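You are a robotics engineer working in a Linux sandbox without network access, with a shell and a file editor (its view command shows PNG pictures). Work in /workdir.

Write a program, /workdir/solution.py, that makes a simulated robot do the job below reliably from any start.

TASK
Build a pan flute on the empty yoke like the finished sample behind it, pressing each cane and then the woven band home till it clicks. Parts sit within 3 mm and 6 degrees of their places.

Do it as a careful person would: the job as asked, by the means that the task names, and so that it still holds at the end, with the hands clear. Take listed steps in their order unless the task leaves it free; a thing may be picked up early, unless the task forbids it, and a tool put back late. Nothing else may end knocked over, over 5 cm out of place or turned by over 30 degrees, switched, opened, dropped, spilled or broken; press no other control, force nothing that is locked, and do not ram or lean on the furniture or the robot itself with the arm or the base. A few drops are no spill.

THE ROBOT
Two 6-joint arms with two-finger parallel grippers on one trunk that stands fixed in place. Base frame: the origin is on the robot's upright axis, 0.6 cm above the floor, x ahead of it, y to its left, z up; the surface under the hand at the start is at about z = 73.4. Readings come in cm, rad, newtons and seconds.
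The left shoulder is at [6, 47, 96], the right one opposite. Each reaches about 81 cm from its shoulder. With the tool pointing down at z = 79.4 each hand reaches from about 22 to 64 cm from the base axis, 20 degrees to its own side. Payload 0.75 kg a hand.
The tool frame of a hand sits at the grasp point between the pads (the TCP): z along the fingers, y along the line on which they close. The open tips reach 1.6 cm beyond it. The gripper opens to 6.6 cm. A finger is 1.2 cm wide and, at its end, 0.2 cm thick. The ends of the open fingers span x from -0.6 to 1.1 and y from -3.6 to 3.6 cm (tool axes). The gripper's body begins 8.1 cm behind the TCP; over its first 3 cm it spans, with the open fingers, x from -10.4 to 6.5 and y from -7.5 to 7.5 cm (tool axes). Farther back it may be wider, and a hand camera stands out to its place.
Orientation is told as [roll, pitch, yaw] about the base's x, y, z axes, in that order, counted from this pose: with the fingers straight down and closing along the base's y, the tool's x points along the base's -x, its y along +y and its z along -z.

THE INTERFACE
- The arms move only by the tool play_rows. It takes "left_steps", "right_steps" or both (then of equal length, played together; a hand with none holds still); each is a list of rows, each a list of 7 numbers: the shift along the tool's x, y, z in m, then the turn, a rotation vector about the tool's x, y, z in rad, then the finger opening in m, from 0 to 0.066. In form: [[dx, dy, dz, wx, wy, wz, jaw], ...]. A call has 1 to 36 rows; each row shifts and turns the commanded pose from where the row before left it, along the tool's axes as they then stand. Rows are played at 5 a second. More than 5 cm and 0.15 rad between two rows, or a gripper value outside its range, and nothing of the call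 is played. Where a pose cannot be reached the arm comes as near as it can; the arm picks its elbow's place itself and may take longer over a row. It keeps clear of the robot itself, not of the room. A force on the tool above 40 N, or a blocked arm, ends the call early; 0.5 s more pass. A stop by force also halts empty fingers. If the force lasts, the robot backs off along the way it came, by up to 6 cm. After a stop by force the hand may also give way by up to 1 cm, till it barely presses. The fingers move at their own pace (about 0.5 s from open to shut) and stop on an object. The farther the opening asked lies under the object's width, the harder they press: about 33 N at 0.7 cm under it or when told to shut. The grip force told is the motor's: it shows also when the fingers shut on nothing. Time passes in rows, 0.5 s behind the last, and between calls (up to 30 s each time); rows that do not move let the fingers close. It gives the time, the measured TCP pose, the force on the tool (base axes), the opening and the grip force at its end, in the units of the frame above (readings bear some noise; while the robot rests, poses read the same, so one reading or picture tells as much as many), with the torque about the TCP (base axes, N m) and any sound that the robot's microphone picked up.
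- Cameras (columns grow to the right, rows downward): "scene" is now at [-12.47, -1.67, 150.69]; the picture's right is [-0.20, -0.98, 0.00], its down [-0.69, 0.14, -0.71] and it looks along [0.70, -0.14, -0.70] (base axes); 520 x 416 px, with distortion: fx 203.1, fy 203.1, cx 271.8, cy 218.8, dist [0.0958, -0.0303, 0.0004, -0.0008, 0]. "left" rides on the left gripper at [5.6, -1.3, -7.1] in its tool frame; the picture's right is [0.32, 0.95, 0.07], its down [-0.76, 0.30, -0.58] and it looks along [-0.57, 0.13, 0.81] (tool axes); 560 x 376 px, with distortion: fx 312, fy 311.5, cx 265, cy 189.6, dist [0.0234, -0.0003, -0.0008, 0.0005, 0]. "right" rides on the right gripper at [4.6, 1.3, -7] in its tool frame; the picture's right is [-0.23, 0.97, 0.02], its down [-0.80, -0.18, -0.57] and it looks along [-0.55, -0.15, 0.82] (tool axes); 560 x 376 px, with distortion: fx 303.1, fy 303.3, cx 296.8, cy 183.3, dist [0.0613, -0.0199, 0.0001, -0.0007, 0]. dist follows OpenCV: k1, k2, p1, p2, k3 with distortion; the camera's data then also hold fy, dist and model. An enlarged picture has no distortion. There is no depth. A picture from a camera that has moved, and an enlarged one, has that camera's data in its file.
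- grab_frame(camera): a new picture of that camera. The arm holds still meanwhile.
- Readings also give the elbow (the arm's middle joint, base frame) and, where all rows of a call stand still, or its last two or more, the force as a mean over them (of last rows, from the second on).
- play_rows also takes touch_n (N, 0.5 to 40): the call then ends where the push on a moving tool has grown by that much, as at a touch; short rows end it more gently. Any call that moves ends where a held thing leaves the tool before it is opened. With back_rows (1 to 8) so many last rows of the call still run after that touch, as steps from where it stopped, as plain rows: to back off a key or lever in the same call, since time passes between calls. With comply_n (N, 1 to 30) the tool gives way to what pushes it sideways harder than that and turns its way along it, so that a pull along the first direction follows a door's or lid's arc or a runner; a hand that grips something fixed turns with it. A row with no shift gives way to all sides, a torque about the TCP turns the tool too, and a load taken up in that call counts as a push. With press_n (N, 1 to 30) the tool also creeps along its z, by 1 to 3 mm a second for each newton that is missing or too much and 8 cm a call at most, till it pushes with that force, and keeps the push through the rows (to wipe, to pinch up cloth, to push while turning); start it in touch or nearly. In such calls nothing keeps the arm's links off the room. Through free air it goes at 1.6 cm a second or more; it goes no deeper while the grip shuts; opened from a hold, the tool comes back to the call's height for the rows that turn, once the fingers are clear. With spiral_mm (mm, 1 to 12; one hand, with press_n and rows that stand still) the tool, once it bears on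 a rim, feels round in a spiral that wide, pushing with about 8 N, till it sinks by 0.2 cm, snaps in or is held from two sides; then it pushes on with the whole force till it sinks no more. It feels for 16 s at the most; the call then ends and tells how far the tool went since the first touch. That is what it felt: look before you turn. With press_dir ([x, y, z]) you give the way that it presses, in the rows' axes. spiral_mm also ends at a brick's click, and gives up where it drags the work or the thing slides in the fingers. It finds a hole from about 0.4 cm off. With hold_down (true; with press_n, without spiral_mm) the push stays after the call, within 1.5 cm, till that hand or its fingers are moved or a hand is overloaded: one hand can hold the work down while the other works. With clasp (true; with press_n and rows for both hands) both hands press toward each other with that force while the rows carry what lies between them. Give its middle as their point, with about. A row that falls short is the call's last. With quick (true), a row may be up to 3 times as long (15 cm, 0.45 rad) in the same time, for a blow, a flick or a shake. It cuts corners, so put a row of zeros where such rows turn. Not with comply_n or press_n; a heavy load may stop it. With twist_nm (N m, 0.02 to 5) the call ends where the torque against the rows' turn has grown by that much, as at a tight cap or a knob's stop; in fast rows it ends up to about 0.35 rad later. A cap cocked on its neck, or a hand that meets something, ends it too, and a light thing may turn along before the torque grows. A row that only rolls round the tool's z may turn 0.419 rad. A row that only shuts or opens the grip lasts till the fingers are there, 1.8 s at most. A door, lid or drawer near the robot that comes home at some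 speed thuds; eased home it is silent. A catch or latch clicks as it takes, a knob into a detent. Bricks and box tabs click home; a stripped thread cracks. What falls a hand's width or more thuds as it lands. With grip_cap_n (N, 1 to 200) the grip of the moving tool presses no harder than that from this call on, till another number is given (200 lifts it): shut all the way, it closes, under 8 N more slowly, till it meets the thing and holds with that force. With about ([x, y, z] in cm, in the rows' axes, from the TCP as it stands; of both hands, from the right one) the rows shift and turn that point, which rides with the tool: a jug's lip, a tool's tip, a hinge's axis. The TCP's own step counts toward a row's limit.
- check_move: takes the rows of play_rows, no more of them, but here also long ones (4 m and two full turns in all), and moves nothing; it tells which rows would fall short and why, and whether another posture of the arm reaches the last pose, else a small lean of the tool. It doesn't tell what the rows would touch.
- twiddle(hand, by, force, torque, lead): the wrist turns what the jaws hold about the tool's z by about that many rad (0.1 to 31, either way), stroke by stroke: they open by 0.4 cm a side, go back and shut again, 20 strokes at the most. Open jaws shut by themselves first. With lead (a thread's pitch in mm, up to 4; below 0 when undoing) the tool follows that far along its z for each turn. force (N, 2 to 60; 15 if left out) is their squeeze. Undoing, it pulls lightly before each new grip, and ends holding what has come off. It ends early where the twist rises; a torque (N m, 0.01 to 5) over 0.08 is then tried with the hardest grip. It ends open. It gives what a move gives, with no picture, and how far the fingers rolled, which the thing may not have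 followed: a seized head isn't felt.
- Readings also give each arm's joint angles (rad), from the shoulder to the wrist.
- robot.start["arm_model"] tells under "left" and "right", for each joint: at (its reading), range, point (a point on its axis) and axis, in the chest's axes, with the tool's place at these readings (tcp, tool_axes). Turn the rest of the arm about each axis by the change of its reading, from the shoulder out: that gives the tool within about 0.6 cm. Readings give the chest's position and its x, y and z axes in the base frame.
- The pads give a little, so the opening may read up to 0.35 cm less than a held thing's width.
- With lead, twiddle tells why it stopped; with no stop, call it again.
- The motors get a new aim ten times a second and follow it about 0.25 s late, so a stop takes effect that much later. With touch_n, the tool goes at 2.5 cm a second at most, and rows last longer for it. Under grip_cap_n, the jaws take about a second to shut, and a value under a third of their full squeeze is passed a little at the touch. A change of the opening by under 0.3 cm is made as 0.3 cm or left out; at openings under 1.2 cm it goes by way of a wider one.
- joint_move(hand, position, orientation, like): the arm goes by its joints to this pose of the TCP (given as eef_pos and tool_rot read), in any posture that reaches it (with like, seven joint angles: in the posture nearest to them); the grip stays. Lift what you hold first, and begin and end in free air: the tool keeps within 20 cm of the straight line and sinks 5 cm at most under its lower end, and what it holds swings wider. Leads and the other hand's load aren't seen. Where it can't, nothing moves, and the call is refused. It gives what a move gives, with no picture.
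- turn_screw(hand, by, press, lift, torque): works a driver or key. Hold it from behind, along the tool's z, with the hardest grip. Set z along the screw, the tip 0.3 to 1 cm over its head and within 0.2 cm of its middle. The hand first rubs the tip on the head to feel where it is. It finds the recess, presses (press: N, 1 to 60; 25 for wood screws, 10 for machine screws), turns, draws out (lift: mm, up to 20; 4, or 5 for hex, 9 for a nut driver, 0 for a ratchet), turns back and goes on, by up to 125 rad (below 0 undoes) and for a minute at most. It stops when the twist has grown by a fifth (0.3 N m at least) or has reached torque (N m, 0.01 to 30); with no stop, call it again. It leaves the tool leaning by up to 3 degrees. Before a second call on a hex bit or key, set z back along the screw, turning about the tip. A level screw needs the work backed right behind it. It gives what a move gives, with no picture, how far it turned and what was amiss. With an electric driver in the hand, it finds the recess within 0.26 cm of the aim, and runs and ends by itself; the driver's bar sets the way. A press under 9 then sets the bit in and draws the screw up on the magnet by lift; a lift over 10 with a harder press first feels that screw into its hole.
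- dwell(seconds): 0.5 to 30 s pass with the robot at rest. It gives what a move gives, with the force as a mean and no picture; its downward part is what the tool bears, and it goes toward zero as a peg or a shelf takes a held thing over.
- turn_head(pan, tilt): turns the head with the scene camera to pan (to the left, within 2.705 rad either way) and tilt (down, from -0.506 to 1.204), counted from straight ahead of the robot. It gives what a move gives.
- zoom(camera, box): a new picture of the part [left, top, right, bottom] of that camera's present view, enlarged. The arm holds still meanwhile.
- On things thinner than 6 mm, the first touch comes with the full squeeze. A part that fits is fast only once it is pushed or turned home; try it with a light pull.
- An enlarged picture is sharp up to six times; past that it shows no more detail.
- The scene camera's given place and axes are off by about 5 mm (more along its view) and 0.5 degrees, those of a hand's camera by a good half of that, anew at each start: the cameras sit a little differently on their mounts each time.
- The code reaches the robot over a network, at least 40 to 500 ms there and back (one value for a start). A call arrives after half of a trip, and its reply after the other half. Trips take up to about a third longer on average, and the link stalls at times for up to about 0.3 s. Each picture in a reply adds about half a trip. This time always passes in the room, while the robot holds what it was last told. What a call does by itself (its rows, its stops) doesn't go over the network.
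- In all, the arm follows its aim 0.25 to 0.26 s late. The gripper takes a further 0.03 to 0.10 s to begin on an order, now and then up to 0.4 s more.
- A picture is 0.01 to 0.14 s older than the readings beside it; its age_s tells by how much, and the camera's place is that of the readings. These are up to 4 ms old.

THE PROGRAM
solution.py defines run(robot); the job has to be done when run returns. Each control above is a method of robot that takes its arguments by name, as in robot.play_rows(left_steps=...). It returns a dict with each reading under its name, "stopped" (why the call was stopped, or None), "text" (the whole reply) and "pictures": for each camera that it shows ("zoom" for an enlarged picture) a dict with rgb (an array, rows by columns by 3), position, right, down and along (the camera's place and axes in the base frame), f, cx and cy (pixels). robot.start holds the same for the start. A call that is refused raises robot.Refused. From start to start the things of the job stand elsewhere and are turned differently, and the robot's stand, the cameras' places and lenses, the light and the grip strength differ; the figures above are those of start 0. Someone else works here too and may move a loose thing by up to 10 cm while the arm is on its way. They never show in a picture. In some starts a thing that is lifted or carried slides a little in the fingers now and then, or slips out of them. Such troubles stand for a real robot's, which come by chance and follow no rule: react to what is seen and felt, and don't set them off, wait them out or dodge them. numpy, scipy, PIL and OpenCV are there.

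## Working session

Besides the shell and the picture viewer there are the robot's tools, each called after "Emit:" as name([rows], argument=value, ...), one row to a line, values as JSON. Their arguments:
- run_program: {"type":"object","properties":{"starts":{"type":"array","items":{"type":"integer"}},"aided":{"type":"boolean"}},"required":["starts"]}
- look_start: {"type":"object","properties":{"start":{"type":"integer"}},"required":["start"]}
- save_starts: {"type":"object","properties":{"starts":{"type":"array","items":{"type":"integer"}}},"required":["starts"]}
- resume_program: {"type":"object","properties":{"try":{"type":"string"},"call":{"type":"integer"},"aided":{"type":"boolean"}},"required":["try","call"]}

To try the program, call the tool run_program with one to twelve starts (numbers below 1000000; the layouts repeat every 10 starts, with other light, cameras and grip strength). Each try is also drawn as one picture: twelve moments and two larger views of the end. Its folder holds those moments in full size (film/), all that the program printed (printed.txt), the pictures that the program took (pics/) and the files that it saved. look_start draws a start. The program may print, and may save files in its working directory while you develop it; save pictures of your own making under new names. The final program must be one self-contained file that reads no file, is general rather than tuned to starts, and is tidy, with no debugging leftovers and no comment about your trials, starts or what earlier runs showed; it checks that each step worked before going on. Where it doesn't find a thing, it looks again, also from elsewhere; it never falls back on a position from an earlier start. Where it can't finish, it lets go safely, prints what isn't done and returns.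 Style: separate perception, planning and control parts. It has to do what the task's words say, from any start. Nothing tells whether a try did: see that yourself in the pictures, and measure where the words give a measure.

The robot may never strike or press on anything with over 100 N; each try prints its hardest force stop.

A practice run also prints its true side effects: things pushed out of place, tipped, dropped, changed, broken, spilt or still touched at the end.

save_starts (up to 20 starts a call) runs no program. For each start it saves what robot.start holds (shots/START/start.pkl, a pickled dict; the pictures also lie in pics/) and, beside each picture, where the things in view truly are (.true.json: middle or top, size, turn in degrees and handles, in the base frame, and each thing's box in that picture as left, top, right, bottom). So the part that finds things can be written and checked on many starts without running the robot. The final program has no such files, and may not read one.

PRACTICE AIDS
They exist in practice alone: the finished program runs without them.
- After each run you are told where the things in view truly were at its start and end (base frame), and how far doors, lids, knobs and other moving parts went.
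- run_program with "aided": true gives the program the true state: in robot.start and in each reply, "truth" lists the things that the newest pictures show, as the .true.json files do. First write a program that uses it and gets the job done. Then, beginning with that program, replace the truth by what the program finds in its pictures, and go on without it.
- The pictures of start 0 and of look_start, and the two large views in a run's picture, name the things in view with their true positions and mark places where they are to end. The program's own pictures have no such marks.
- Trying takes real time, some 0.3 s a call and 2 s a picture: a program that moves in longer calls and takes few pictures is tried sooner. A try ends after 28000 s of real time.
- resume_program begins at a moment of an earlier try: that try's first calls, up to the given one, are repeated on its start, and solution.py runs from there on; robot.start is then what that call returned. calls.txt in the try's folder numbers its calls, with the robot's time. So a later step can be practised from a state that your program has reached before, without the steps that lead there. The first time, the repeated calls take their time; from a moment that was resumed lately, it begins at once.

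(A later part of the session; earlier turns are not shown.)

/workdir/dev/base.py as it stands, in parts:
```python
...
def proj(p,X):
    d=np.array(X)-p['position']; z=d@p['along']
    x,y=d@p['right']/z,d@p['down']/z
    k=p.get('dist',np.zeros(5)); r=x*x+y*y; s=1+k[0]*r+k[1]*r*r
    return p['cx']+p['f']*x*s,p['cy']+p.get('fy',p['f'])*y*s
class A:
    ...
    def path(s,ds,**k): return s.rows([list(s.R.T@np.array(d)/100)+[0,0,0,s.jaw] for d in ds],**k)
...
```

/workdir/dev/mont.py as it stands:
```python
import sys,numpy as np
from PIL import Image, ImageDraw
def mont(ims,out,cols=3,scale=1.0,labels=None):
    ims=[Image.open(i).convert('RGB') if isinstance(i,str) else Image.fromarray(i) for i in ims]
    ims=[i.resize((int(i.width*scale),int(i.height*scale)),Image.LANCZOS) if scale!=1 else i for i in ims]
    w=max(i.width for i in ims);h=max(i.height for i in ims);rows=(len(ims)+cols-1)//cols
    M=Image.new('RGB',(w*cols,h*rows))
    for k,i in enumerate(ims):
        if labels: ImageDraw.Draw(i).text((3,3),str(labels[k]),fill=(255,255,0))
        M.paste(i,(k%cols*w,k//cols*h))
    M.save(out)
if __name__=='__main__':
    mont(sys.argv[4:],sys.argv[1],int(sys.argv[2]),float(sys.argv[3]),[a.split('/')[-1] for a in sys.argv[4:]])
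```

View /workdir/dev/m.png

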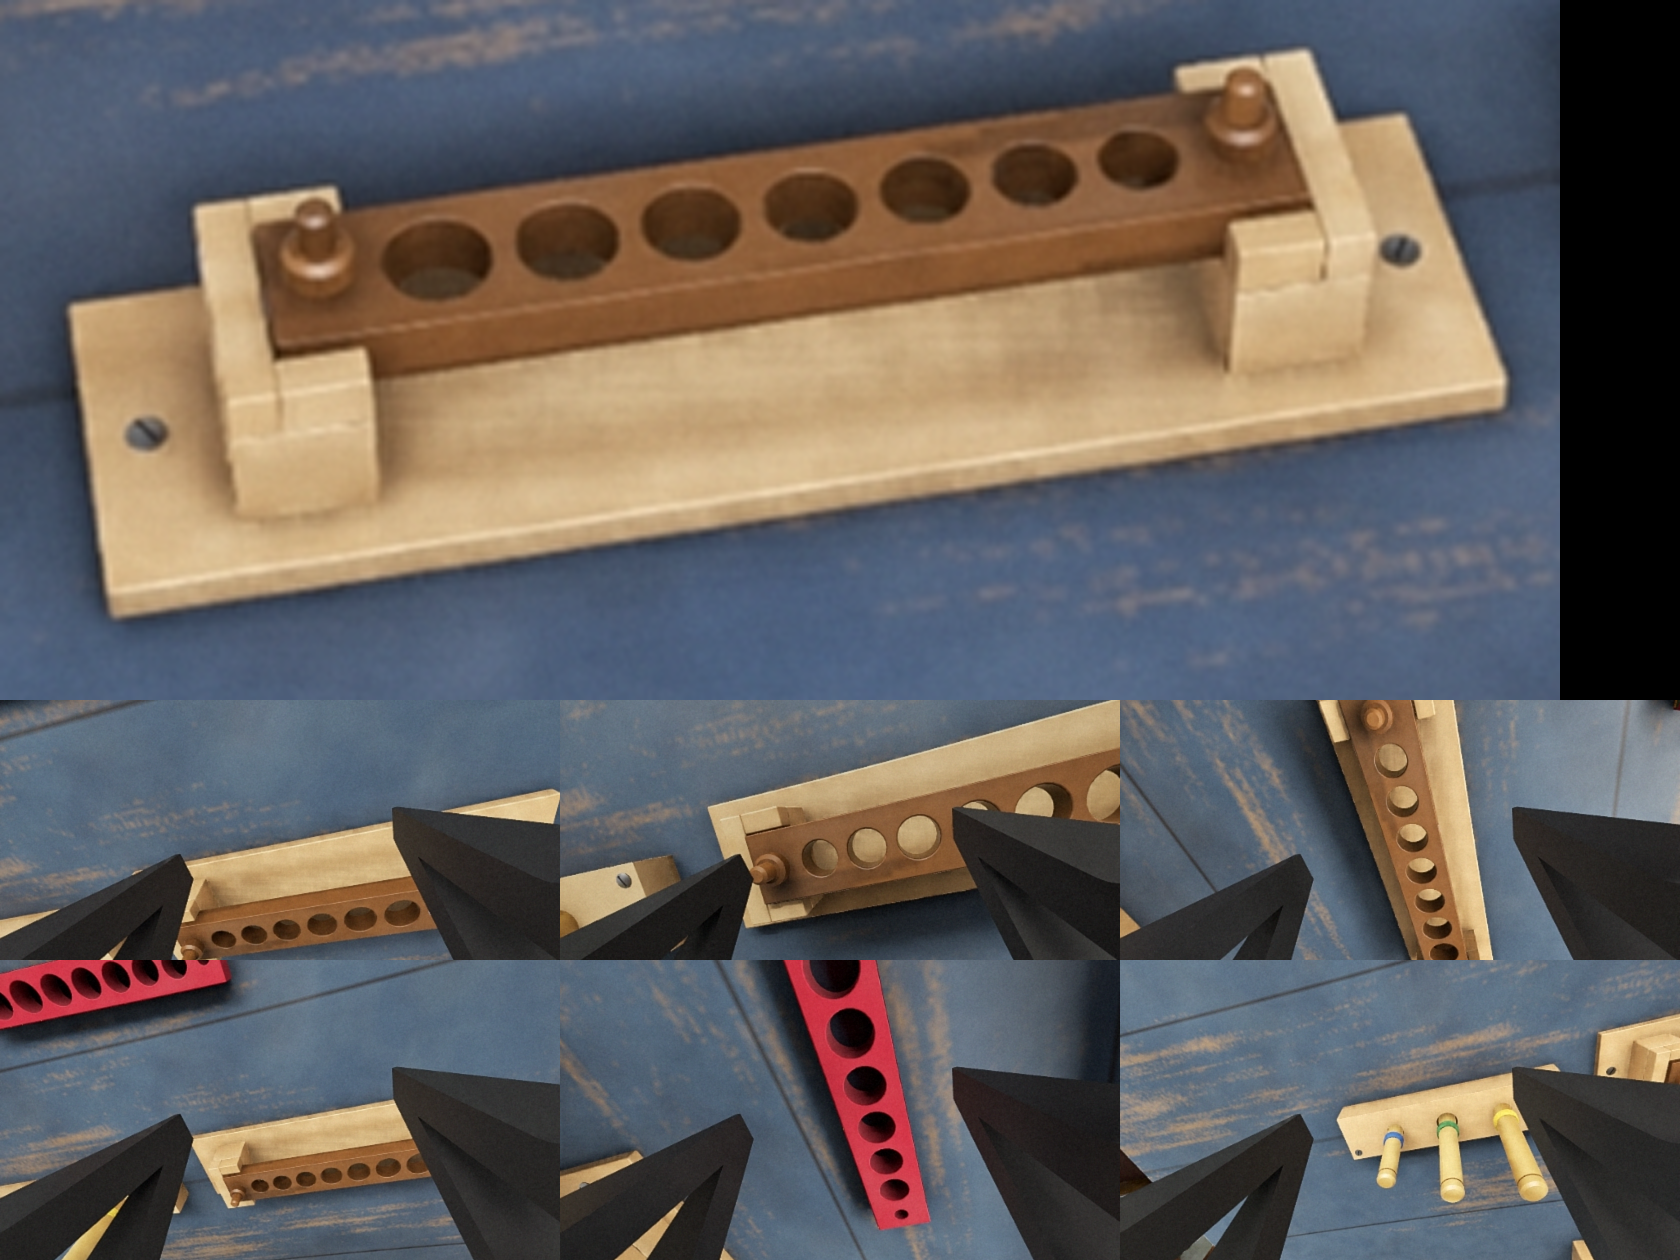

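```bash
cd /workdir; mkdir -p src; cat > src/00_head.py <<'EOF'
"""Builds a pan flute: seven canes go into the yoke, then the woven band goes over them.

Lengths are in cm, angles in rad and forces in N. A pose is a 4 x 4 matrix in the base frame.
"""
import itertools

import cv2
import numpy as np
from scipy.optimize import linear_sum_assignment
from scipy.spatial.transform import Rotation

# ======================================================================================
# Geometry
# ======================================================================================

X, Y, Z = np.eye(3)
DEG = np.pi / 180


def unit(v):
    return v / np.maximum(np.linalg.norm(v, axis=-1, keepdims=True), 1e-12)


def spin(vector):
    return Rotation.from_rotvec(vector).as_matrix()


def spin_of(matrix):
    return Rotation.from_matrix(matrix).as_rotvec()


def angle_between(a, b):
    return float(np.arccos(np.clip(unit(a) @ unit(b), -1, 1)))


def align(a, b):
    """The smallest rotation that turns direction a into direction b."""
    return spin(unit(np.cross(a, b)) * angle_between(a, b))


def pose(place=(0, 0, 0), axes=np.eye(3)):
    result = np.eye(4)
    result[:3, :3], result[:3, 3] = axes, place
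    return result


def inverse(frame):
    return pose(-frame[:3, :3].T @ frame[:3, 3], frame[:3, :3].T)


def carry(frame, points):
    return np.asarray(points, float) @ frame[:3, :3].T + frame[:3, 3]


def turn_about(point, axes):
    """The motion that applies a rotation about a fixed point."""
    return pose(point - axes @ point, axes)


def skew(v):
    return np.cross(np.eye(3), v)


class Shape:
    """A rigid body in its own frame.

    boxes: (low corner, high corner); posts: upright cones (x, y, z0, z1, r0, r1);
    rings: level circles on its surface (x, y, z, r); lines: other edges (from, to).
    """

    def __init__(self, boxes=(), posts=(), rings=(), lines=(), spacing=0.3):
        self.boxes = [(np.minimum(a, b), np.maximum(a, b)) for a, b in boxes]
        self.posts, self.spacing = list(posts), spacing
        lines, rings = list(lines), list(rings)
        for low, high in self.boxes:
            corners = np.array(list(itertools.product(*zip(low, high))))
            lines += [(corners[i], corners[i | bit])
                      for i in range(8) for bit in (1, 2, 4) if not i & bit]
        for x, y, z0, z1, r0, r1 in self.posts:
            rings += [ring for ring in ((x, y, z0, r0), (x, y, z1, r1)) if ring not in rings]
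        self.edges = [self._line(*line) for line in lines] + [self._ring(*ring) for ring in rings]

    def _line(self, a, b):
        a, b = np.array(a, float), np.array(b, float)
        count = max(1, round(np.linalg.norm(b - a) / self.spacing))
        steps = (np.arange(count)[:, None] + 0.5) / count
        return np.hstack([a + steps * (b - a), np.tile(unit(b - a), (count, 1))])

    def _ring(self, x, y, z, r):
        turns = np.linspace(0, 2 * np.pi, max(10, round(7 * r / self.spacing)), endpoint=False)
        outward = np.column_stack([np.cos(turns), np.sin(turns), 0 * turns])
        return np.hstack([(x, y, z) + r * outward, np.cross(Z, outward)])

    def outline(self, eye):
        """Points on all edges and silhouettes for an eye there, and their directions."""
        edges = list(self.edges)
        for x, y, z0, z1, r0, r1 in self.posts:
            slope = (r1 - r0) / (z1 - z0)
            cosine = (r0 + slope * (eye[2] - z0)) / max(np.hypot(eye[0] - x, eye[1] - y), 1e-6)
            for side in (-1, 1) if abs(cosine) < 1 else ():
                turn = np.arctan2(eye[1] - y, eye[0] - x) + side * np.arccos(cosine)
                outward = np.array([np.cos(turn), np.sin(turn), 0])
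                edges.append(self._line((x, y, z0) + r0 * outward, (x, y, z1) + r1 * outward))
        return np.hsplit(np.vstack(edges), 2)

    def hides(self, points, eye, skin=0.015):
        """Which of the points the body hides from the eye."""
        ray = eye - points
        ray[np.abs(ray) < 1e-9] = 1e-9
        hidden = np.zeros(len(points), bool)
        for low, high in self.boxes:
            a, b = (low + skin - points) / ray, (high - skin - points) / ray
            enter, leave = np.minimum(a, b).max(1), np.maximum(a, b).min(1)
            hidden |= np.maximum(enter, 0) < np.minimum(leave, 1)
        for x, y, z0, z1, r0, r1 in self.posts:
            a, b = (z0 + skin - points[:, 2]) / ray[:, 2], (z1 - skin - points[:, 2]) / ray[:, 2]
            enter, leave = np.maximum(np.minimum(a, b), 0), np.minimum(np.maximum(a, b), 1)
            slope = (r1 - r0) / (z1 - z0)
            offset, radius = points[:, :2] - (x, y), r0 - skin + slope * (points[:, 2] - z0)
            square = (ray[:, :2] ** 2).sum(1) - (slope * ray[:, 2]) ** 2
            linear = (offset * ray[:, :2]).sum(1) - radius * slope * ray[:, 2]
            constant = (offset ** 2).sum(1) - radius ** 2
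            for t in (enter, leave, np.clip(-linear / (square + 1e-12), enter, leave)):
                hidden |= (enter < leave) & ((square * t + 2 * linear) * t + constant < 0)
        return hidden

    def distance(self, points):
        """How far each point lies outside the body; negative inside."""
        gaps = [np.maximum(low - points, points - high) for low, high in self.boxes]
        for x, y, z0, z1, r0, r1 in self.posts:
            gaps.append(np.column_stack([np.hypot(points[:, 0] - x, points[:, 1] - y) - max(r0, r1),
                                         np.maximum(z0 - points[:, 2], points[:, 2] - z1)]))
        return np.min([np.linalg.norm(np.maximum(gap, 0), axis=1) + np.minimum(gap.max(1), 0)
                       for gap in gaps], axis=0)


class Body:
    """A shape at a pose."""

    def __init__(self, shape, frame=None, name=""):
        self.shape, self.frame, self.name = shape, frame, name

    def at(self, frame):
        return Body(self.shape, frame, self.name)

    def hides(self, points, eye):
        local = inverse(self.frame)
        return self.shape.hides(carry(local, points), carry(local, eye))

    def distance(self, points):
        return self.shape.distance(carry(inverse(self.frame), points))


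EOF
cat > src/20_fit.py <<'EOF'
# ======================================================================================
# Perception: laying the edges of known shapes on pictures
# ======================================================================================

class View:
    """An undistorted picture with its camera; `blind` marks pixels that tell nothing."""

    BINS = 12

    def __init__(self, picture):
        self.focal = np.array([picture["f"], picture.get("fy", picture["f"])], float)
        self.centre = np.array([picture["cx"], picture["cy"]], float)
        axes = np.column_stack([picture[axis] for axis in ("right", "down", "along")])
        self.frame = pose(picture["position"], spin(spin_of(axes)))
        self.rgb = np.asarray(picture["rgb"], np.float32)
        self.size = np.array(self.rgb.shape[1::-1])
        self.lens = np.array(picture.get("dist", np.zeros(5)), float)
        if self.lens.any():
            matrix = np.diag([*self.focal, 1.0])
            matrix[:2, 2] = self.centre
            maps = cv2.initUndistortRectifyMap(matrix, self.lens, None, matrix,
                                               self.rgb.shape[1::-1], cv2.CV_32FC1)
            self.rgb = cv2.remap(self.rgb, *maps, cv2.INTER_CUBIC, borderMode=cv2.BORDER_REPLICATE)
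        self.smooth = cv2.GaussianBlur(self.rgb, (0, 0), 0.9)
        self.slopes = [cv2.Scharr(self.smooth, -1, *order) / 32 for order in ((1, 0), (0, 1))]
        strength = np.sqrt((self.slopes[0] ** 2 + self.slopes[1] ** 2).sum(2))
        self.faint = float(np.clip(3.5 * np.percentile(strength, 35), 2.5, 7.0))
        self.blind = np.zeros(self.rgb.shape[:2], np.uint8)
        self._gaps = None

    @property
    def eye(self):
        return self.frame[:3, 3]

    def project(self, points):
        local = (points - self.eye) @ self.frame[:3, :3]
        return self.centre + self.focal * local[..., :2] / np.maximum(local[..., 2:], 0.3)

    def raw_pixels(self, points):
        """Where the points lie in the camera's own, distorted picture."""
        flat = np.clip((self.project(points) - self.centre) / self.focal, -1.4, 1.4)
        r2 = (flat ** 2).sum(-1, keepdims=True)
        return self.centre + self.focal * flat * (1 + self.lens[0] * r2 + self.lens[1] * r2 ** 2)

    def cells(self, pixels):
        whole = np.clip(np.rint(pixels), 0, self.size - 1).astype(int)
        return whole[..., 1], whole[..., 0]

    def shows(self, pixels):
        inside = ((pixels > 3) & (pixels < self.size - 4)).all(-1)
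        return inside & (self.blind[self.cells(pixels)] == 0)

    @staticmethod
    def sample(image, pixels):
        return cv2.remap(image, pixels.astype(np.float32), None, cv2.INTER_CUBIC)

    def edge_gaps(self):
        """For each direction, the distance of each pixel from an edge that runs that way."""
        if self._gaps is None:
            dx, dy = self.slopes
            xx, yy, xy = (dx * dx).sum(2), (dy * dy).sum(2), (dx * dy).sum(2)
            across, strength = 0.5 * np.arctan2(2 * xy, xx - yy), 50 * np.sqrt(xx + yy)
            edges = cv2.Canny(np.int16(strength * np.cos(across)), np.int16(strength * np.sin(across)),
                              50 * self.faint, 90 * self.faint, L2gradient=True) > 0
            edges &= self.blind == 0
            edges[[0, -1]] = edges[:, [0, -1]] = False
            runs = (np.abs(np.cos(across - k * np.pi / self.BINS)) < 0.3 for k in range(self.BINS))
            self._gaps = np.array([cv2.distanceTransform(np.uint8(~(edges & run)), cv2.DIST_L2, 3)
                                   for run in runs])
            self._gaps[:, [0, -1]] = self._gaps[:, :, [0, -1]] = 99
        return self._gaps

    def edges_near(self, pixels, normals, reach):
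        """Offset along each normal to the likeliest edge within reach, and how clear it is."""
        steps = np.arange(-np.ceil(reach) - 1, np.ceil(reach) + 1.1, 0.5)
        track = pixels[:, None] + steps[:, None] * normals[:, None]
        profile = np.linalg.norm(sum(self.sample(slope, track) * normals[:, None, [k]]
                                     for k, slope in enumerate(self.slopes)), axis=2)
        before, here, after = profile[:, :-2], profile[:, 1:-1], profile[:, 2:]
        peaks = (here >= before) & (here > after) & (here > self.faint)
        clarity = peaks * here / (here + self.faint)
        best = np.arange(len(pixels)), (clarity * np.exp(-(steps[1:-1] / reach) ** 2)).argmax(1)
        bend = np.minimum(before[best] - 2 * here[best] + after[best], -1e-6)
        fine = np.clip(0.25 * (before[best] - after[best]) / bend, -0.5, 0.5)
        return steps[1:-1][best[1]] + fine, clarity[best]


class Doubt:
    """How far a pose may be off: the covariance of a shift and a turn about a pivot."""

    def __init__(self, pivot, shift, turn, axes=np.eye(3)):
        self.pivot = np.array(pivot, float)
        root = np.kron(np.eye(2), axes) * np.r_[np.ones(3) * shift, np.ones(3) * turn]
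        self.spread = root @ root.T + 1e-10 * np.eye(6)

    def __add__(self, other):
        lever = np.eye(6)
        lever[:3, 3:] = skew(other.pivot - self.pivot)
        total = Doubt(self.pivot, 0, 0)
        total.spread = self.spread + lever @ other.spread @ lever.T
        return total

    def motion(self, step):
        return pose(step[:3]) @ turn_about(self.pivot, spin(step[3:]))


class Fit:
    """Finds the rigid motion that lays the edges of some bodies on those in the views.

    motion: what takes the bodies from where they were expected to where they are seen.
    support: for each view, the share of their visible edges that was found there.
    """

    def __init__(self, bodies, views, doubt, screens=(), tries=4000):
        self.bodies, self.views, self.doubt, self.screens = bodies, views, doubt, list(screens)
        starts = [np.zeros(6)] + (self._search(tries) if tries else [])
        rough = max((self._settle(step, (5, 3, 2)) for step in starts), key=lambda found: found[0])
        self.score, self.step, self.support, self.spread = self._settle(rough[1], (2.5, 1.8, 1.5))
        self.motion = doubt.motion(self.step)
        self.frame = self.motion @ bodies[0].frame

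    def error_at(self, point):
        """The standard error of the fitted place of a point of the bodies, by its worst way."""
        lever = np.hstack([np.eye(3), skew(self.doubt.pivot + self.step[:3] - point)])
        return float(np.sqrt(np.linalg.eigvalsh(lever @ self.spread @ lever.T)[-1]))

    def _visible(self, view, step):
        """Edge points and directions, before the motion, that the view shows after it."""
        motion = self.doubt.motion(step)
        moved = [body.at(motion @ body.frame) for body in self.bodies]
        outlines = [body.shape.outline(carry(inverse(body.frame), view.eye)) for body in moved]
        points = np.vstack([carry(body.frame, p) for body, (p, _) in zip(moved, outlines)])
        runs = np.vstack([t @ body.frame[:3, :3].T for body, (_, t) in zip(moved, outlines)])
        keep = view.shows(view.project(points)) & ((points - view.eye) @ view.frame[:3, 2] > 2)
        points, runs = points[keep], runs[keep]
        for body in moved + self.screens:
            keep = ~body.hides(points, view.eye)
            points, runs = points[keep], runs[keep]
        return carry(inverse(motion), points), runs @ motion[:3, :3]

    def _search(self, tries):
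        """A few distinct motions that fit roughly, by annealed random search."""
        random = np.random.default_rng(0)
        root = np.linalg.cholesky(self.doubt.spread)
        samples, stiffness = [], np.zeros((6, 6))
        for view in self.views:
            points, runs = self._visible(view, np.zeros(6))
            if len(points) < 8:
                continue
            pick = random.permutation(len(points))[:220]
            points, runs = points[pick], runs[pick]
            _, normals, rates = self._linearise(view, points, runs, np.zeros(6))
            bins = np.rint(np.arctan2(-normals[:, 0], normals[:, 1]) / np.pi * View.BINS)
            samples.append((view, points - self.doubt.pivot, bins.astype(int) % View.BINS))
            stiffness += root.T @ rates.T @ rates @ root / len(points)
        if not samples:
            return []

        def merit(draws, blur):
            steps = draws @ root.T
            turns = spin(steps[:, 3:]).transpose(0, 2, 1)
            total = -0.002 * (draws ** 2).sum(1)
            for view, arms, bins in samples:
                cells = view.cells(view.project(arms @ turns + self.doubt.pivot + steps[:, None, :3]))
                gaps = np.minimum(view.edge_gaps()[(bins, *cells)], 99)
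                total += (1 / (1 + (gaps / blur) ** 2)).mean(1) / len(samples)
            return total

        def leaders(draws, blur, count):
            draws, kept = draws[np.argsort(-merit(draws, blur))], []
            while len(draws) and len(kept) < count:
                kept.append(draws[0])
                apart = draws - draws[0]
                draws = draws[((apart @ stiffness) * apart).sum(1) > blur ** 2]
            return np.array(kept)

        best = leaders(1.2 * random.normal(size=(tries, 6)), 5.0, 60)
        for reach, blur, count in ((4.0, 4.0, 30), (2.5, 3.0, 12), (1.3, 2.0, 4)):
            wobble = np.linalg.cholesky(np.linalg.inv(stiffness / reach ** 2 + 3 * np.eye(6)))
            draws = np.repeat(best, 1200 // len(best), axis=0)
            draws += random.normal(size=draws.shape) @ wobble.T
            best = leaders(np.vstack([best, draws]), blur, count)
        return list(best @ root.T)

    def _linearise(self, view, points, runs, step):
        """Pixels and normals of edge points, and their travel per unit of further motion."""
        motion = self.doubt.motion(step)
        points, runs = carry(motion, points), runs @ motion[:3, :3].T
        pixels = view.project(points)
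        normals = unit(view.project(points + 0.01 * runs) - pixels)[:, ::-1] * (-1, 1)
        rates = np.column_stack([((view.project(points + 1e-3 * axis) - pixels) * normals).sum(1)
                                 for axis in (X, Y, Z)]) / 1e-3
        arms = points - self.doubt.pivot - step[:3]
        return pixels, normals, np.hstack([rates, np.cross(arms, rates)])

    def _settle(self, step, reaches):
        """Robust least squares on the distances to the nearest edges."""
        prior = np.linalg.inv(self.doubt.spread)
        edges = [self._visible(view, step) for view in self.views]
        for reach in np.repeat(reaches, 3):
            stiffness, pull, support = prior.copy(), -prior @ step, []
            for view, (points, runs) in zip(self.views, edges):
                if len(points) < 8:
                    support.append(0.0)
                    continue
                pixels, normals, rates = self._linearise(view, points, runs, step)
                offsets, clarity = view.edges_near(pixels, normals, reach)
                near = np.maximum(1 - (offsets / reach) ** 2, 0) * view.shows(pixels)
                weights = clarity * near ** 2
                stiffness += rates.T @ (weights[:, None] * rates)
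                pull += rates.T @ (weights * offsets)
                support.append(float(np.mean(near * np.minimum(1.4 * clarity, 1))))
            change = np.linalg.solve(stiffness, pull)
            step = np.r_[step[:3] + change[:3], spin_of(spin(change[3:]) @ spin(step[3:]))]
        score = np.mean(support) - 0.002 * step @ prior @ step
        return score, step, support, np.linalg.inv(stiffness)


EOF
cat > dev/tools.py <<'EOF'
import sys,json,glob,pickle,time
sys.path.insert(0,'/workdir/dev')
for _f in sorted(glob.glob('/workdir/src/*.py')): exec(compile(open(_f).read(),_f,'exec'))
from mont import mont
np.set_printoptions(precision=3,suppress=True,linewidth=200)
def loadpic(f):
    p={k:(np.array(v) if isinstance(v,list) else v) for k,v in json.load(open(f[:-3]+'json')).items()};p['rgb']=np.ascontiguousarray(cv2.imread(f)[:,:,::-1]);return p
def draw(fit,k=0,S=2,im=None,step=None):
    v=fit.views[k]; step=fit.step if step is None else step
    if im is None: im=cv2.resize(np.clip(v.rgb,0,255).astype('u1'),None,fx=S,fy=S,interpolation=cv2.INTER_CUBIC)
    P,T=fit._visible(v,step)
    if len(P)<2: return im
    px,n,_=fit._linearise(v,P,T,step); o,c=v.edges_near(px,n,1.5)
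    for p,oo,cc in zip(px,o,c):
        q=np.rint(((p+.5)*S-.5)*8).astype(int); cv2.circle(im,(int(q[0]),int(q[1])),int(4*S),(0,255,0) if cc>0 and abs(oo)<1 else (255,0,255),-1,cv2.LINE_AA,3)
    return im
def yawpose(p,deg): return pose(p,spin(Z*deg*DEG))
def back(v,px,z):
    d=v.frame[:3,:3]@np.r_[(np.array(px)-v.centre)/v.focal,1]; return v.eye+d*(z-v.eye[2])/d[2]
EOF
python3 - <<'EOF'
exec(open('dev/tools.py').read())
D='runs/004_start0/pics/'
v=View(loadpic(D+'011_zoom.png'))
F=inverse(yawpose([51.2,-15,73.4],-91))
def q(x,y,z): return carry(F,back(v,((x+.5)/4-.5+70,(y+.5)/4-.5+135),73.4+z))
print('yoke top',[q(*p,4.5) for p in [(254,225),(276,346),(1310,198),(1258,86)]])
print('plate',[q(*p,0.8) for p in [(69,305),(110,590),(1507,374),(1405,113)]],q(113,618,0))
print('cradle',[q(*p,3.9) for p in [(195,207),(230,402),(368,350),(1374,235),(1230,222),(1308,48)]],q(238,518,0.8),q(380,500,.8))
print('holes',[q(*p,4.5) for p in [(437,259),(567,239),(690,222),(810,204),(925,189),(1034,174),(1137,158)]])
print('peg',q(314,212,6.3),q(1243,82,6.3),'screw',q(146,433,.8),q(1400,250,.8))
v=View(loadpic(D+'012_zoom.png'))
def q(x,y,z): return carry(F,back(v,(x,y),73.4+z))
print('rackL',[q(*p,3) for p in [(119,219),(114,276),(425,232),(416,182)]],q(125,301,0),[q(*p,3) for p in [(155,244),(232,234),(307,222),(381,211),(126,266),(406,190)]])
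v=View(loadpic(D+'013_zoom.png'))
print('rackR',[q(*p,3) for p in [(121,225),(141,271),(404,232),(374,188)]],q(137,295,0),[q(*p,3) for p in [(197,237),(262,228),(327,218),(147,262),(370,196)]])
EOF
```

```text
yoke top [array([-9.319,  3.012,  4.5  ]), array([-9.269, -0.016,  4.5  ]), array([10.124,  0.115,  4.5  ]), array([9.888, 3.102, 4.5  ])]
plate [array([-12.909,   4.99 ,   0.8  ]), array([-12.803,  -2.089,   0.8  ]), array([13.783, -1.71 ,  0.8  ]), array([13.705,  5.254,  0.8  ])] [-12.818  -2.105   0.   ]
cradle [array([-10.332,   4.219,   3.9  ]), array([-10.224,  -0.673,   3.9  ]), array([-7.601,  0.109,  3.9  ]), array([11.245, -0.484,  3.9  ]), array([8.681, 0.323, 3.9  ]), array([11.273,  4.468,  3.9  ])] [-10.31   -0.831   0.8  ] [-7.667 -0.883  0.8  ]
holes [array([-6.098,  1.556,  4.5  ]), array([-3.662,  1.612,  4.5  ]), array([-1.35 ,  1.618,  4.5  ]), array([0.927, 1.658, 4.5  ]), array([3.111, 1.642, 4.5  ]), array([5.196, 1.645, 4.5  ]), array([7.189, 1.695, 4.5  ])]
peg [-8.284  1.477  6.3  ] [9.093 1.596 6.3  ] screw [-11.777   1.524   0.8  ] [12.629  1.723  0.8  ]
rackL [array([-37.991,   4.94 ,   3.   ]), array([-37.861,  -0.391,   3.   ]), array([-16.147,  -0.339,   3.   ]), array([-16.472,   4.645,   3.   ])] [-37.91  -0.3    0.  ] [array([-35.243,   2.054,   3.   ]), array([-29.848,   2.   ,   3.   ]), array([-24.52 ,   2.164,   3.   ]), array([-19.179,   2.247,   3.   ]), array([-37.111,   0.372,   3.   ]), array([-17.255,   3.978,   3.   ])]
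rackR [array([17.24 ,  4.922,  3.   ]), array([17.303, -0.067,  3.   ]), array([38.752,  0.172,  3.   ]), array([38.556,  5.248,  3.   ])] [17.426  0.141  0.   ] [array([22.673,  2.588,  3.   ]), array([28.006,  2.6  ,  3.   ]), array([33.455,  2.717,  3.   ]), array([18.036,  0.745,  3.   ]), array([37.846,  4.437,  3.   ])]
```

```bash
cd /workdir; cat > dev/bundle.py <<'EOF'
exec(open('dev/tools.py').read())
import os
P=dict(yl=9.5,yw=1.5,yb=3.1,yt=4.5,pl=13,pw=3.4,pt=.8,c0=8,c1=10.5,cw=2.4,ct=3.9,cg=.08,pegx=8.5,bossr=.6,bosst=5.1,pinr=.33,pint=6.3,sx=11.95,sr=.35,
 rl=10.5,rw=2.5,rt=3,rLx=-27,rLy=.7,rRx=27,rRy=1.15,rsx=9.7,rsy=1.8,cb=3.6,ctp=4.2,cc=.2,ch=.3,chr=.25,gr=1.2,rh=.15,
 bl=9.5,bw=1.5,bh=1.6,bpx=8.5,bpr=.38,bx=14.2,by=-16.55,ba=178*DEG)
for i,(x,L) in enumerate(zip([-6.39,-4.0,-1.73,.5,2.64,4.68,6.64],[16.5,14.7,13.1,12.3,11,9.8,8.7])):
    P[f'hx{i}']=x;P[f'hr{i}']=.99-.042*i;P[f'r{i}']=.95-.042*i;P[f'L{i}']=L;P[f'br{i}']=1.08-.042*i
    P[f'cx{i}']=0;P[f'cy{i}']=0
slot=[('L',2.6),('L',-7.8),('R',-5.2),('R',0),('L',-2.6),('R',5.2),('L',7.8)]
def model(P):
    g=type('o',(),P)
    boxes=[((-g.pl,-g.pw,0),(g.pl,g.pw,g.pt)),((-g.yl,-g.yw,g.yb),(g.yl,g.yw,g.yt))];posts=[];rings=[]
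    for s in (-1,1):
        boxes+=[((s*g.c0,-g.cw,g.pt),(s*g.c1,g.cw,g.yb)),((s*(g.yl+g.cg),-g.cw,g.yb),(s*g.c1,g.cw,g.ct))]
        boxes+=[((s*g.c0,t*(g.yw+g.cg),g.yb),(s*(g.yl+g.cg),t*g.cw,g.ct)) for t in (-1,1)]
        posts+=[(s*g.pegx,0,g.yt,g.bosst,g.bossr,g.bossr),(s*g.pegx,0,g.bosst,g.pint,g.pinr,g.pinr)];rings+=[(s*g.sx,0,g.pt,g.sr)]
    rings+=[(P[f'hx{i}'],0,g.yt,P[f'hr{i}']) for i in range(7)]
    B=[Body(Shape(boxes,posts,rings,spacing=.2137),pose())]
    for h in 'LR':
        B.append(Body(Shape([((-g.rl,-g.rw,0),(g.rl,g.rw,g.rt))],rings=[(s*g.rsx,s*g.rsy,g.rt,g.sr) for s in (-1,1)],spacing=.3137),pose([P[f'r{h}x'],P[f'r{h}y'],0])))
    for i,(h,x) in enumerate(slot):
        r,L=P[f'r{i}'],P[f'L{i}']
        B.append(Body(Shape(posts=[(0,0,0,g.cb,r,r),(0,0,g.cb,g.ctp,r+g.cc,r+g.cc),(0,0,g.ctp,L-g.ch,r,r),(0,0,L-g.ch,L,r,r-g.chr)],spacing=.2137),pose([P[f'r{h}x']+x+P[f'cx{i}'],P[f'r{h}y']+P[f'cy{i}'],.5])))
    B.append(Body(Shape([((-g.bl,-g.bw,0),(g.bl,g.bw,g.bh))],rings=[(P[f'hx{i}'],0,g.bh,P[f'br{i}']) for i in range(7)]+[(s*g.bpx,0,g.bh,g.bpr) for s in (-1,1)],spacing=.2137),pose([g.bx,g.by,0],spin(Z*g.ba))))
    return B
if __name__=='__main__':
    W=yawpose([51.2,-15,73.4],-91)
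    fs=[f for f in sorted(glob.glob('runs/004_start0/pics/*.png')) if 11<=int(f.split('/')[-1][:3])<=71 and '016' not in f]
    views=[]
    for f in fs:
        v=View(loadpic(f));v.frame=inverse(W)@v.frame
        if 'zoom' not in f:
            ref=np.median([cv2.imread(g).max(2) for g in fs if g[-8:]==f[-8:]],0); v.blind=cv2.dilate(np.uint8(ref<75),np.ones((9,9),'u1'))
        t=time.time()
        fit=Fit(model(P),[v],Doubt(v.eye,.6,(.6 if 'zoom' in f else 3)*DEG))
        print(f[-13:],fit.step[:3],fit.step[3:]/DEG,np.round(fit.support,2),round(time.time()-t,1))
        v.frame=inverse(fit.motion)@v.frame
        if fit.support[0]>.35: views.append(v)
    keys=list(P);P0=dict(P);sig={k:.3 for k in keys};sig.update(yl=.004,rLx=.02,rRx=.02,L0=.01,L1=.01)
    for it in range(7):
        B=model(P);Bs=[model({**P,k:P[k]+1e-5}) for k in keys]
        H=np.diag([1/sig[k]**2 for k in keys]);b=-H@np.array([P[k]-P0[k] for k in keys]);tot=[]
        for v in views:
            fit=Fit(B,[v],Doubt(v.eye,1,3*DEG),tries=0);v.frame=inverse(fit.motion)@v.frame
            def pts(B): 
                o=[x.shape.outline(carry(inverse(x.frame),v.eye)) for x in B]
                return np.vstack([carry(x.frame,p) for x,(p,_) in zip(B,o)]),np.vstack([t@x.frame[:3,:3].T for x,(_,t) in zip(B,o)])
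            p,t=pts(B);keep=v.shows(v.project(p))&((p-v.eye)@v.frame[:3,2]>2)
            for x in B: keep&=~x.hides(p,v.eye)
            px,n,Jc=fit._linearise(v,p[keep],t[keep],np.zeros(6));reach=[4,3,3,2,2,1.5,1.5][it]
            o,c=v.edges_near(px,n,reach);w=c*np.maximum(1-(o/reach)**2,0)**2
            J=[]
            for B2 in Bs:
                p2=pts(B2)[0];J.append(((p2-p)[keep]*Jc[:,:3]).sum(1)/1e-5 if len(p2)==len(p) else 0*o)
            J=np.array(J).T;A=np.linalg.inv(Jc.T@(w[:,None]*Jc)+1e-3*np.eye(6));C=J.T@(w[:,None]*Jc)
            H+=J.T@(w[:,None]*J)-C@A@C.T;b+=J.T@(w*o)-C@A@Jc.T@(w*o);tot.append(fit.support[0])
        d=np.linalg.solve(H,b)
        for k,x in zip(keys,d):P[k]+=x
        print(it,np.mean(tot).round(3),flush=True)
    print(', '.join(f'{k}={P[k]:.3f}' for k in keys));print(np.round(tot,2))
    pickle.dump((P,views),open('dev/bundle.pkl','wb'))
    mont([draw(Fit(model(P),[views[i]],Doubt(views[i].eye,.1,.001),tries=0),S=2)[:620,100:940] for i in (0,1,6,16)],'dev/m.png',2)
EOF
time python3 dev/bundle.py
```

```text
/011_zoom.png [-0.153 -1.373  0.47 ] [ 1.071 -0.331  0.148] [0.71] 0.5
/012_zoom.png [ 0.582 -0.228  1.552] [ 0.341 -0.087  0.514] [0.72] 0.4
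/013_zoom.png [ 0.342 -1.014  1.421] [ 0.572 -0.016  0.29 ] [0.66] 0.4
/014_zoom.png [ 0.027 -1.138  0.939] [ 0.808 -0.165  0.155] [0.73] 0.4
018_right.png [0.412 0.114 0.343] [-1.234  0.237  0.852] [0.59] 0.4
020_right.png [0.594 0.903 0.663] [-4.01   0.129  0.88 ] [0.77] 0.3
024_right.png [0.767 0.61  0.859] [-2.478  2.537  1.009] [0.58] 0.3
027_right.png [ 0.246 -0.042  0.504] [-1.574  1.057  0.779] [0.68] 0.4
030_right.png [0.199 0.045 0.415] [-1.79   0.853  0.795] [0.65] 0.4
033_right.png [ 0.245  0.093 -0.049] [0.072 0.642 0.682] [0.61] 0.4
035_right.png [ 0.075  0.54  -0.027] [-1.905  0.799  1.081] [0.62] 0.3
038_right.png [0.522 0.322 0.107] [-1.051 -1.008 -0.508] [0.83] 0.3
040_right.png [0.592 0.052 0.381] [-1.573  0.18   0.838] [0.66] 0.4
042_right.png [ 0.675 -0.163  0.437] [-0.441  1.869  0.622] [0.67] 0.3
045_right.png [0.483 0.359 0.089] [-1.214  0.753  0.491] [0.68] 0.3
047_right.png [0.465 0.095 0.358] [-1.395  0.695  0.769] [0.69] 0.3
049_right.png [ 0.606  0.053 -0.042] [-0.674 -0.621 -0.203] [0.69] 0.3
052_right.png [0.313 0.101 0.308] [-1.304  0.672  0.69 ] [0.64] 0.3
054_right.png [0.525 0.235 0.154] [-1.472  1.412  1.157] [0.67] 0.3
056_right.png [ 0.35  -0.146  0.36 ] [-1.277  1.831  0.833] [0.72] 0.3
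059_right.png [0.078 0.421 0.157] [-0.956  0.746  0.801] [0.7] 0.4
/062_left.png [-0.238 -0.569  0.759] [-0.576 -2.177  0.633] [0.69] 0.3
/065_left.png [ 0.136 -0.67   0.407] [-1.069 -1.94   1.719] [0.72] 0.3
/067_left.png [-0.266 -0.555  0.798] [-0.625 -2.176  0.446] [0.68] 0.3
/071_left.png [-0.539  0.269  0.485] [-0.72  -1.542  0.234] [0.72] 0.5
0 0.683
1 0.768
2 0.813
3 0.841
4 0.847
5 0.848
6 0.848
yl=9.498, yw=1.476, yb=3.060, yt=4.391, pl=12.996, pw=3.511, pt=0.662, c0=7.921, c1=10.493, cw=2.372, ct=4.117, cg=0.120, pegx=8.507, bossr=0.634, bosst=5.097, pinr=0.337, pint=6.106, sx=11.887, sr=0.377, rl=10.509, rw=2.522, rt=2.607, rLx=-27.025, rLy=0.982, rRx=27.017, rRy=1.002, rsx=9.708, rsy=1.698, cb=3.623, ctp=4.311, cc=0.198, ch=0.220, chr=0.195, gr=1.200, rh=0.150, bl=9.488, bw=1.488, bh=1.615, bpx=8.504, bpr=0.370, bx=14.047, by=-16.697, ba=3.106, hx0=-6.353, hr0=0.975, r0=0.947, L0=16.494, br0=1.002, cx0=-0.010, cy0=0.052, hx1=-3.992, hr1=0.932, r1=0.907, L1=14.697, br1=0.964, cx1=-0.024, cy1=0.049, hx2=-1.713, hr2=0.897, r2=0.865, L2=13.046, br2=0.924, cx2=-0.005, cy2=0.028, hx3=0.488, hr3=0.856, r3=0.824, L3=12.255, br3=0.884, cx3=0.003, cy3=0.019, hx4=2.607, hr4=0.814, r4=0.785, L4=10.973, br4=0.844, cx4=-0.017, cy4=0.040, hx5=4.651, hr5=0.772, r5=0.742, L5=9.745, br5=0.805, cx5=0.007, cy5=0.019, hx6=6.607, hr6=0.733, r6=0.707, L6=8.666, br6=0.767, cx6=0.015, cy6=0.045
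[0.86 0.88 0.84 0.91 0.76 0.89 0.79 0.89 0.87 0.83 0.84 0.86 0.85 0.87 0.93 0.84 0.84 0.79 0.8  0.83 0.85 0.84 0.87 0.8  0.88]
real	1m5.881s
user	1m22.440s
sys	0m1.563s
```

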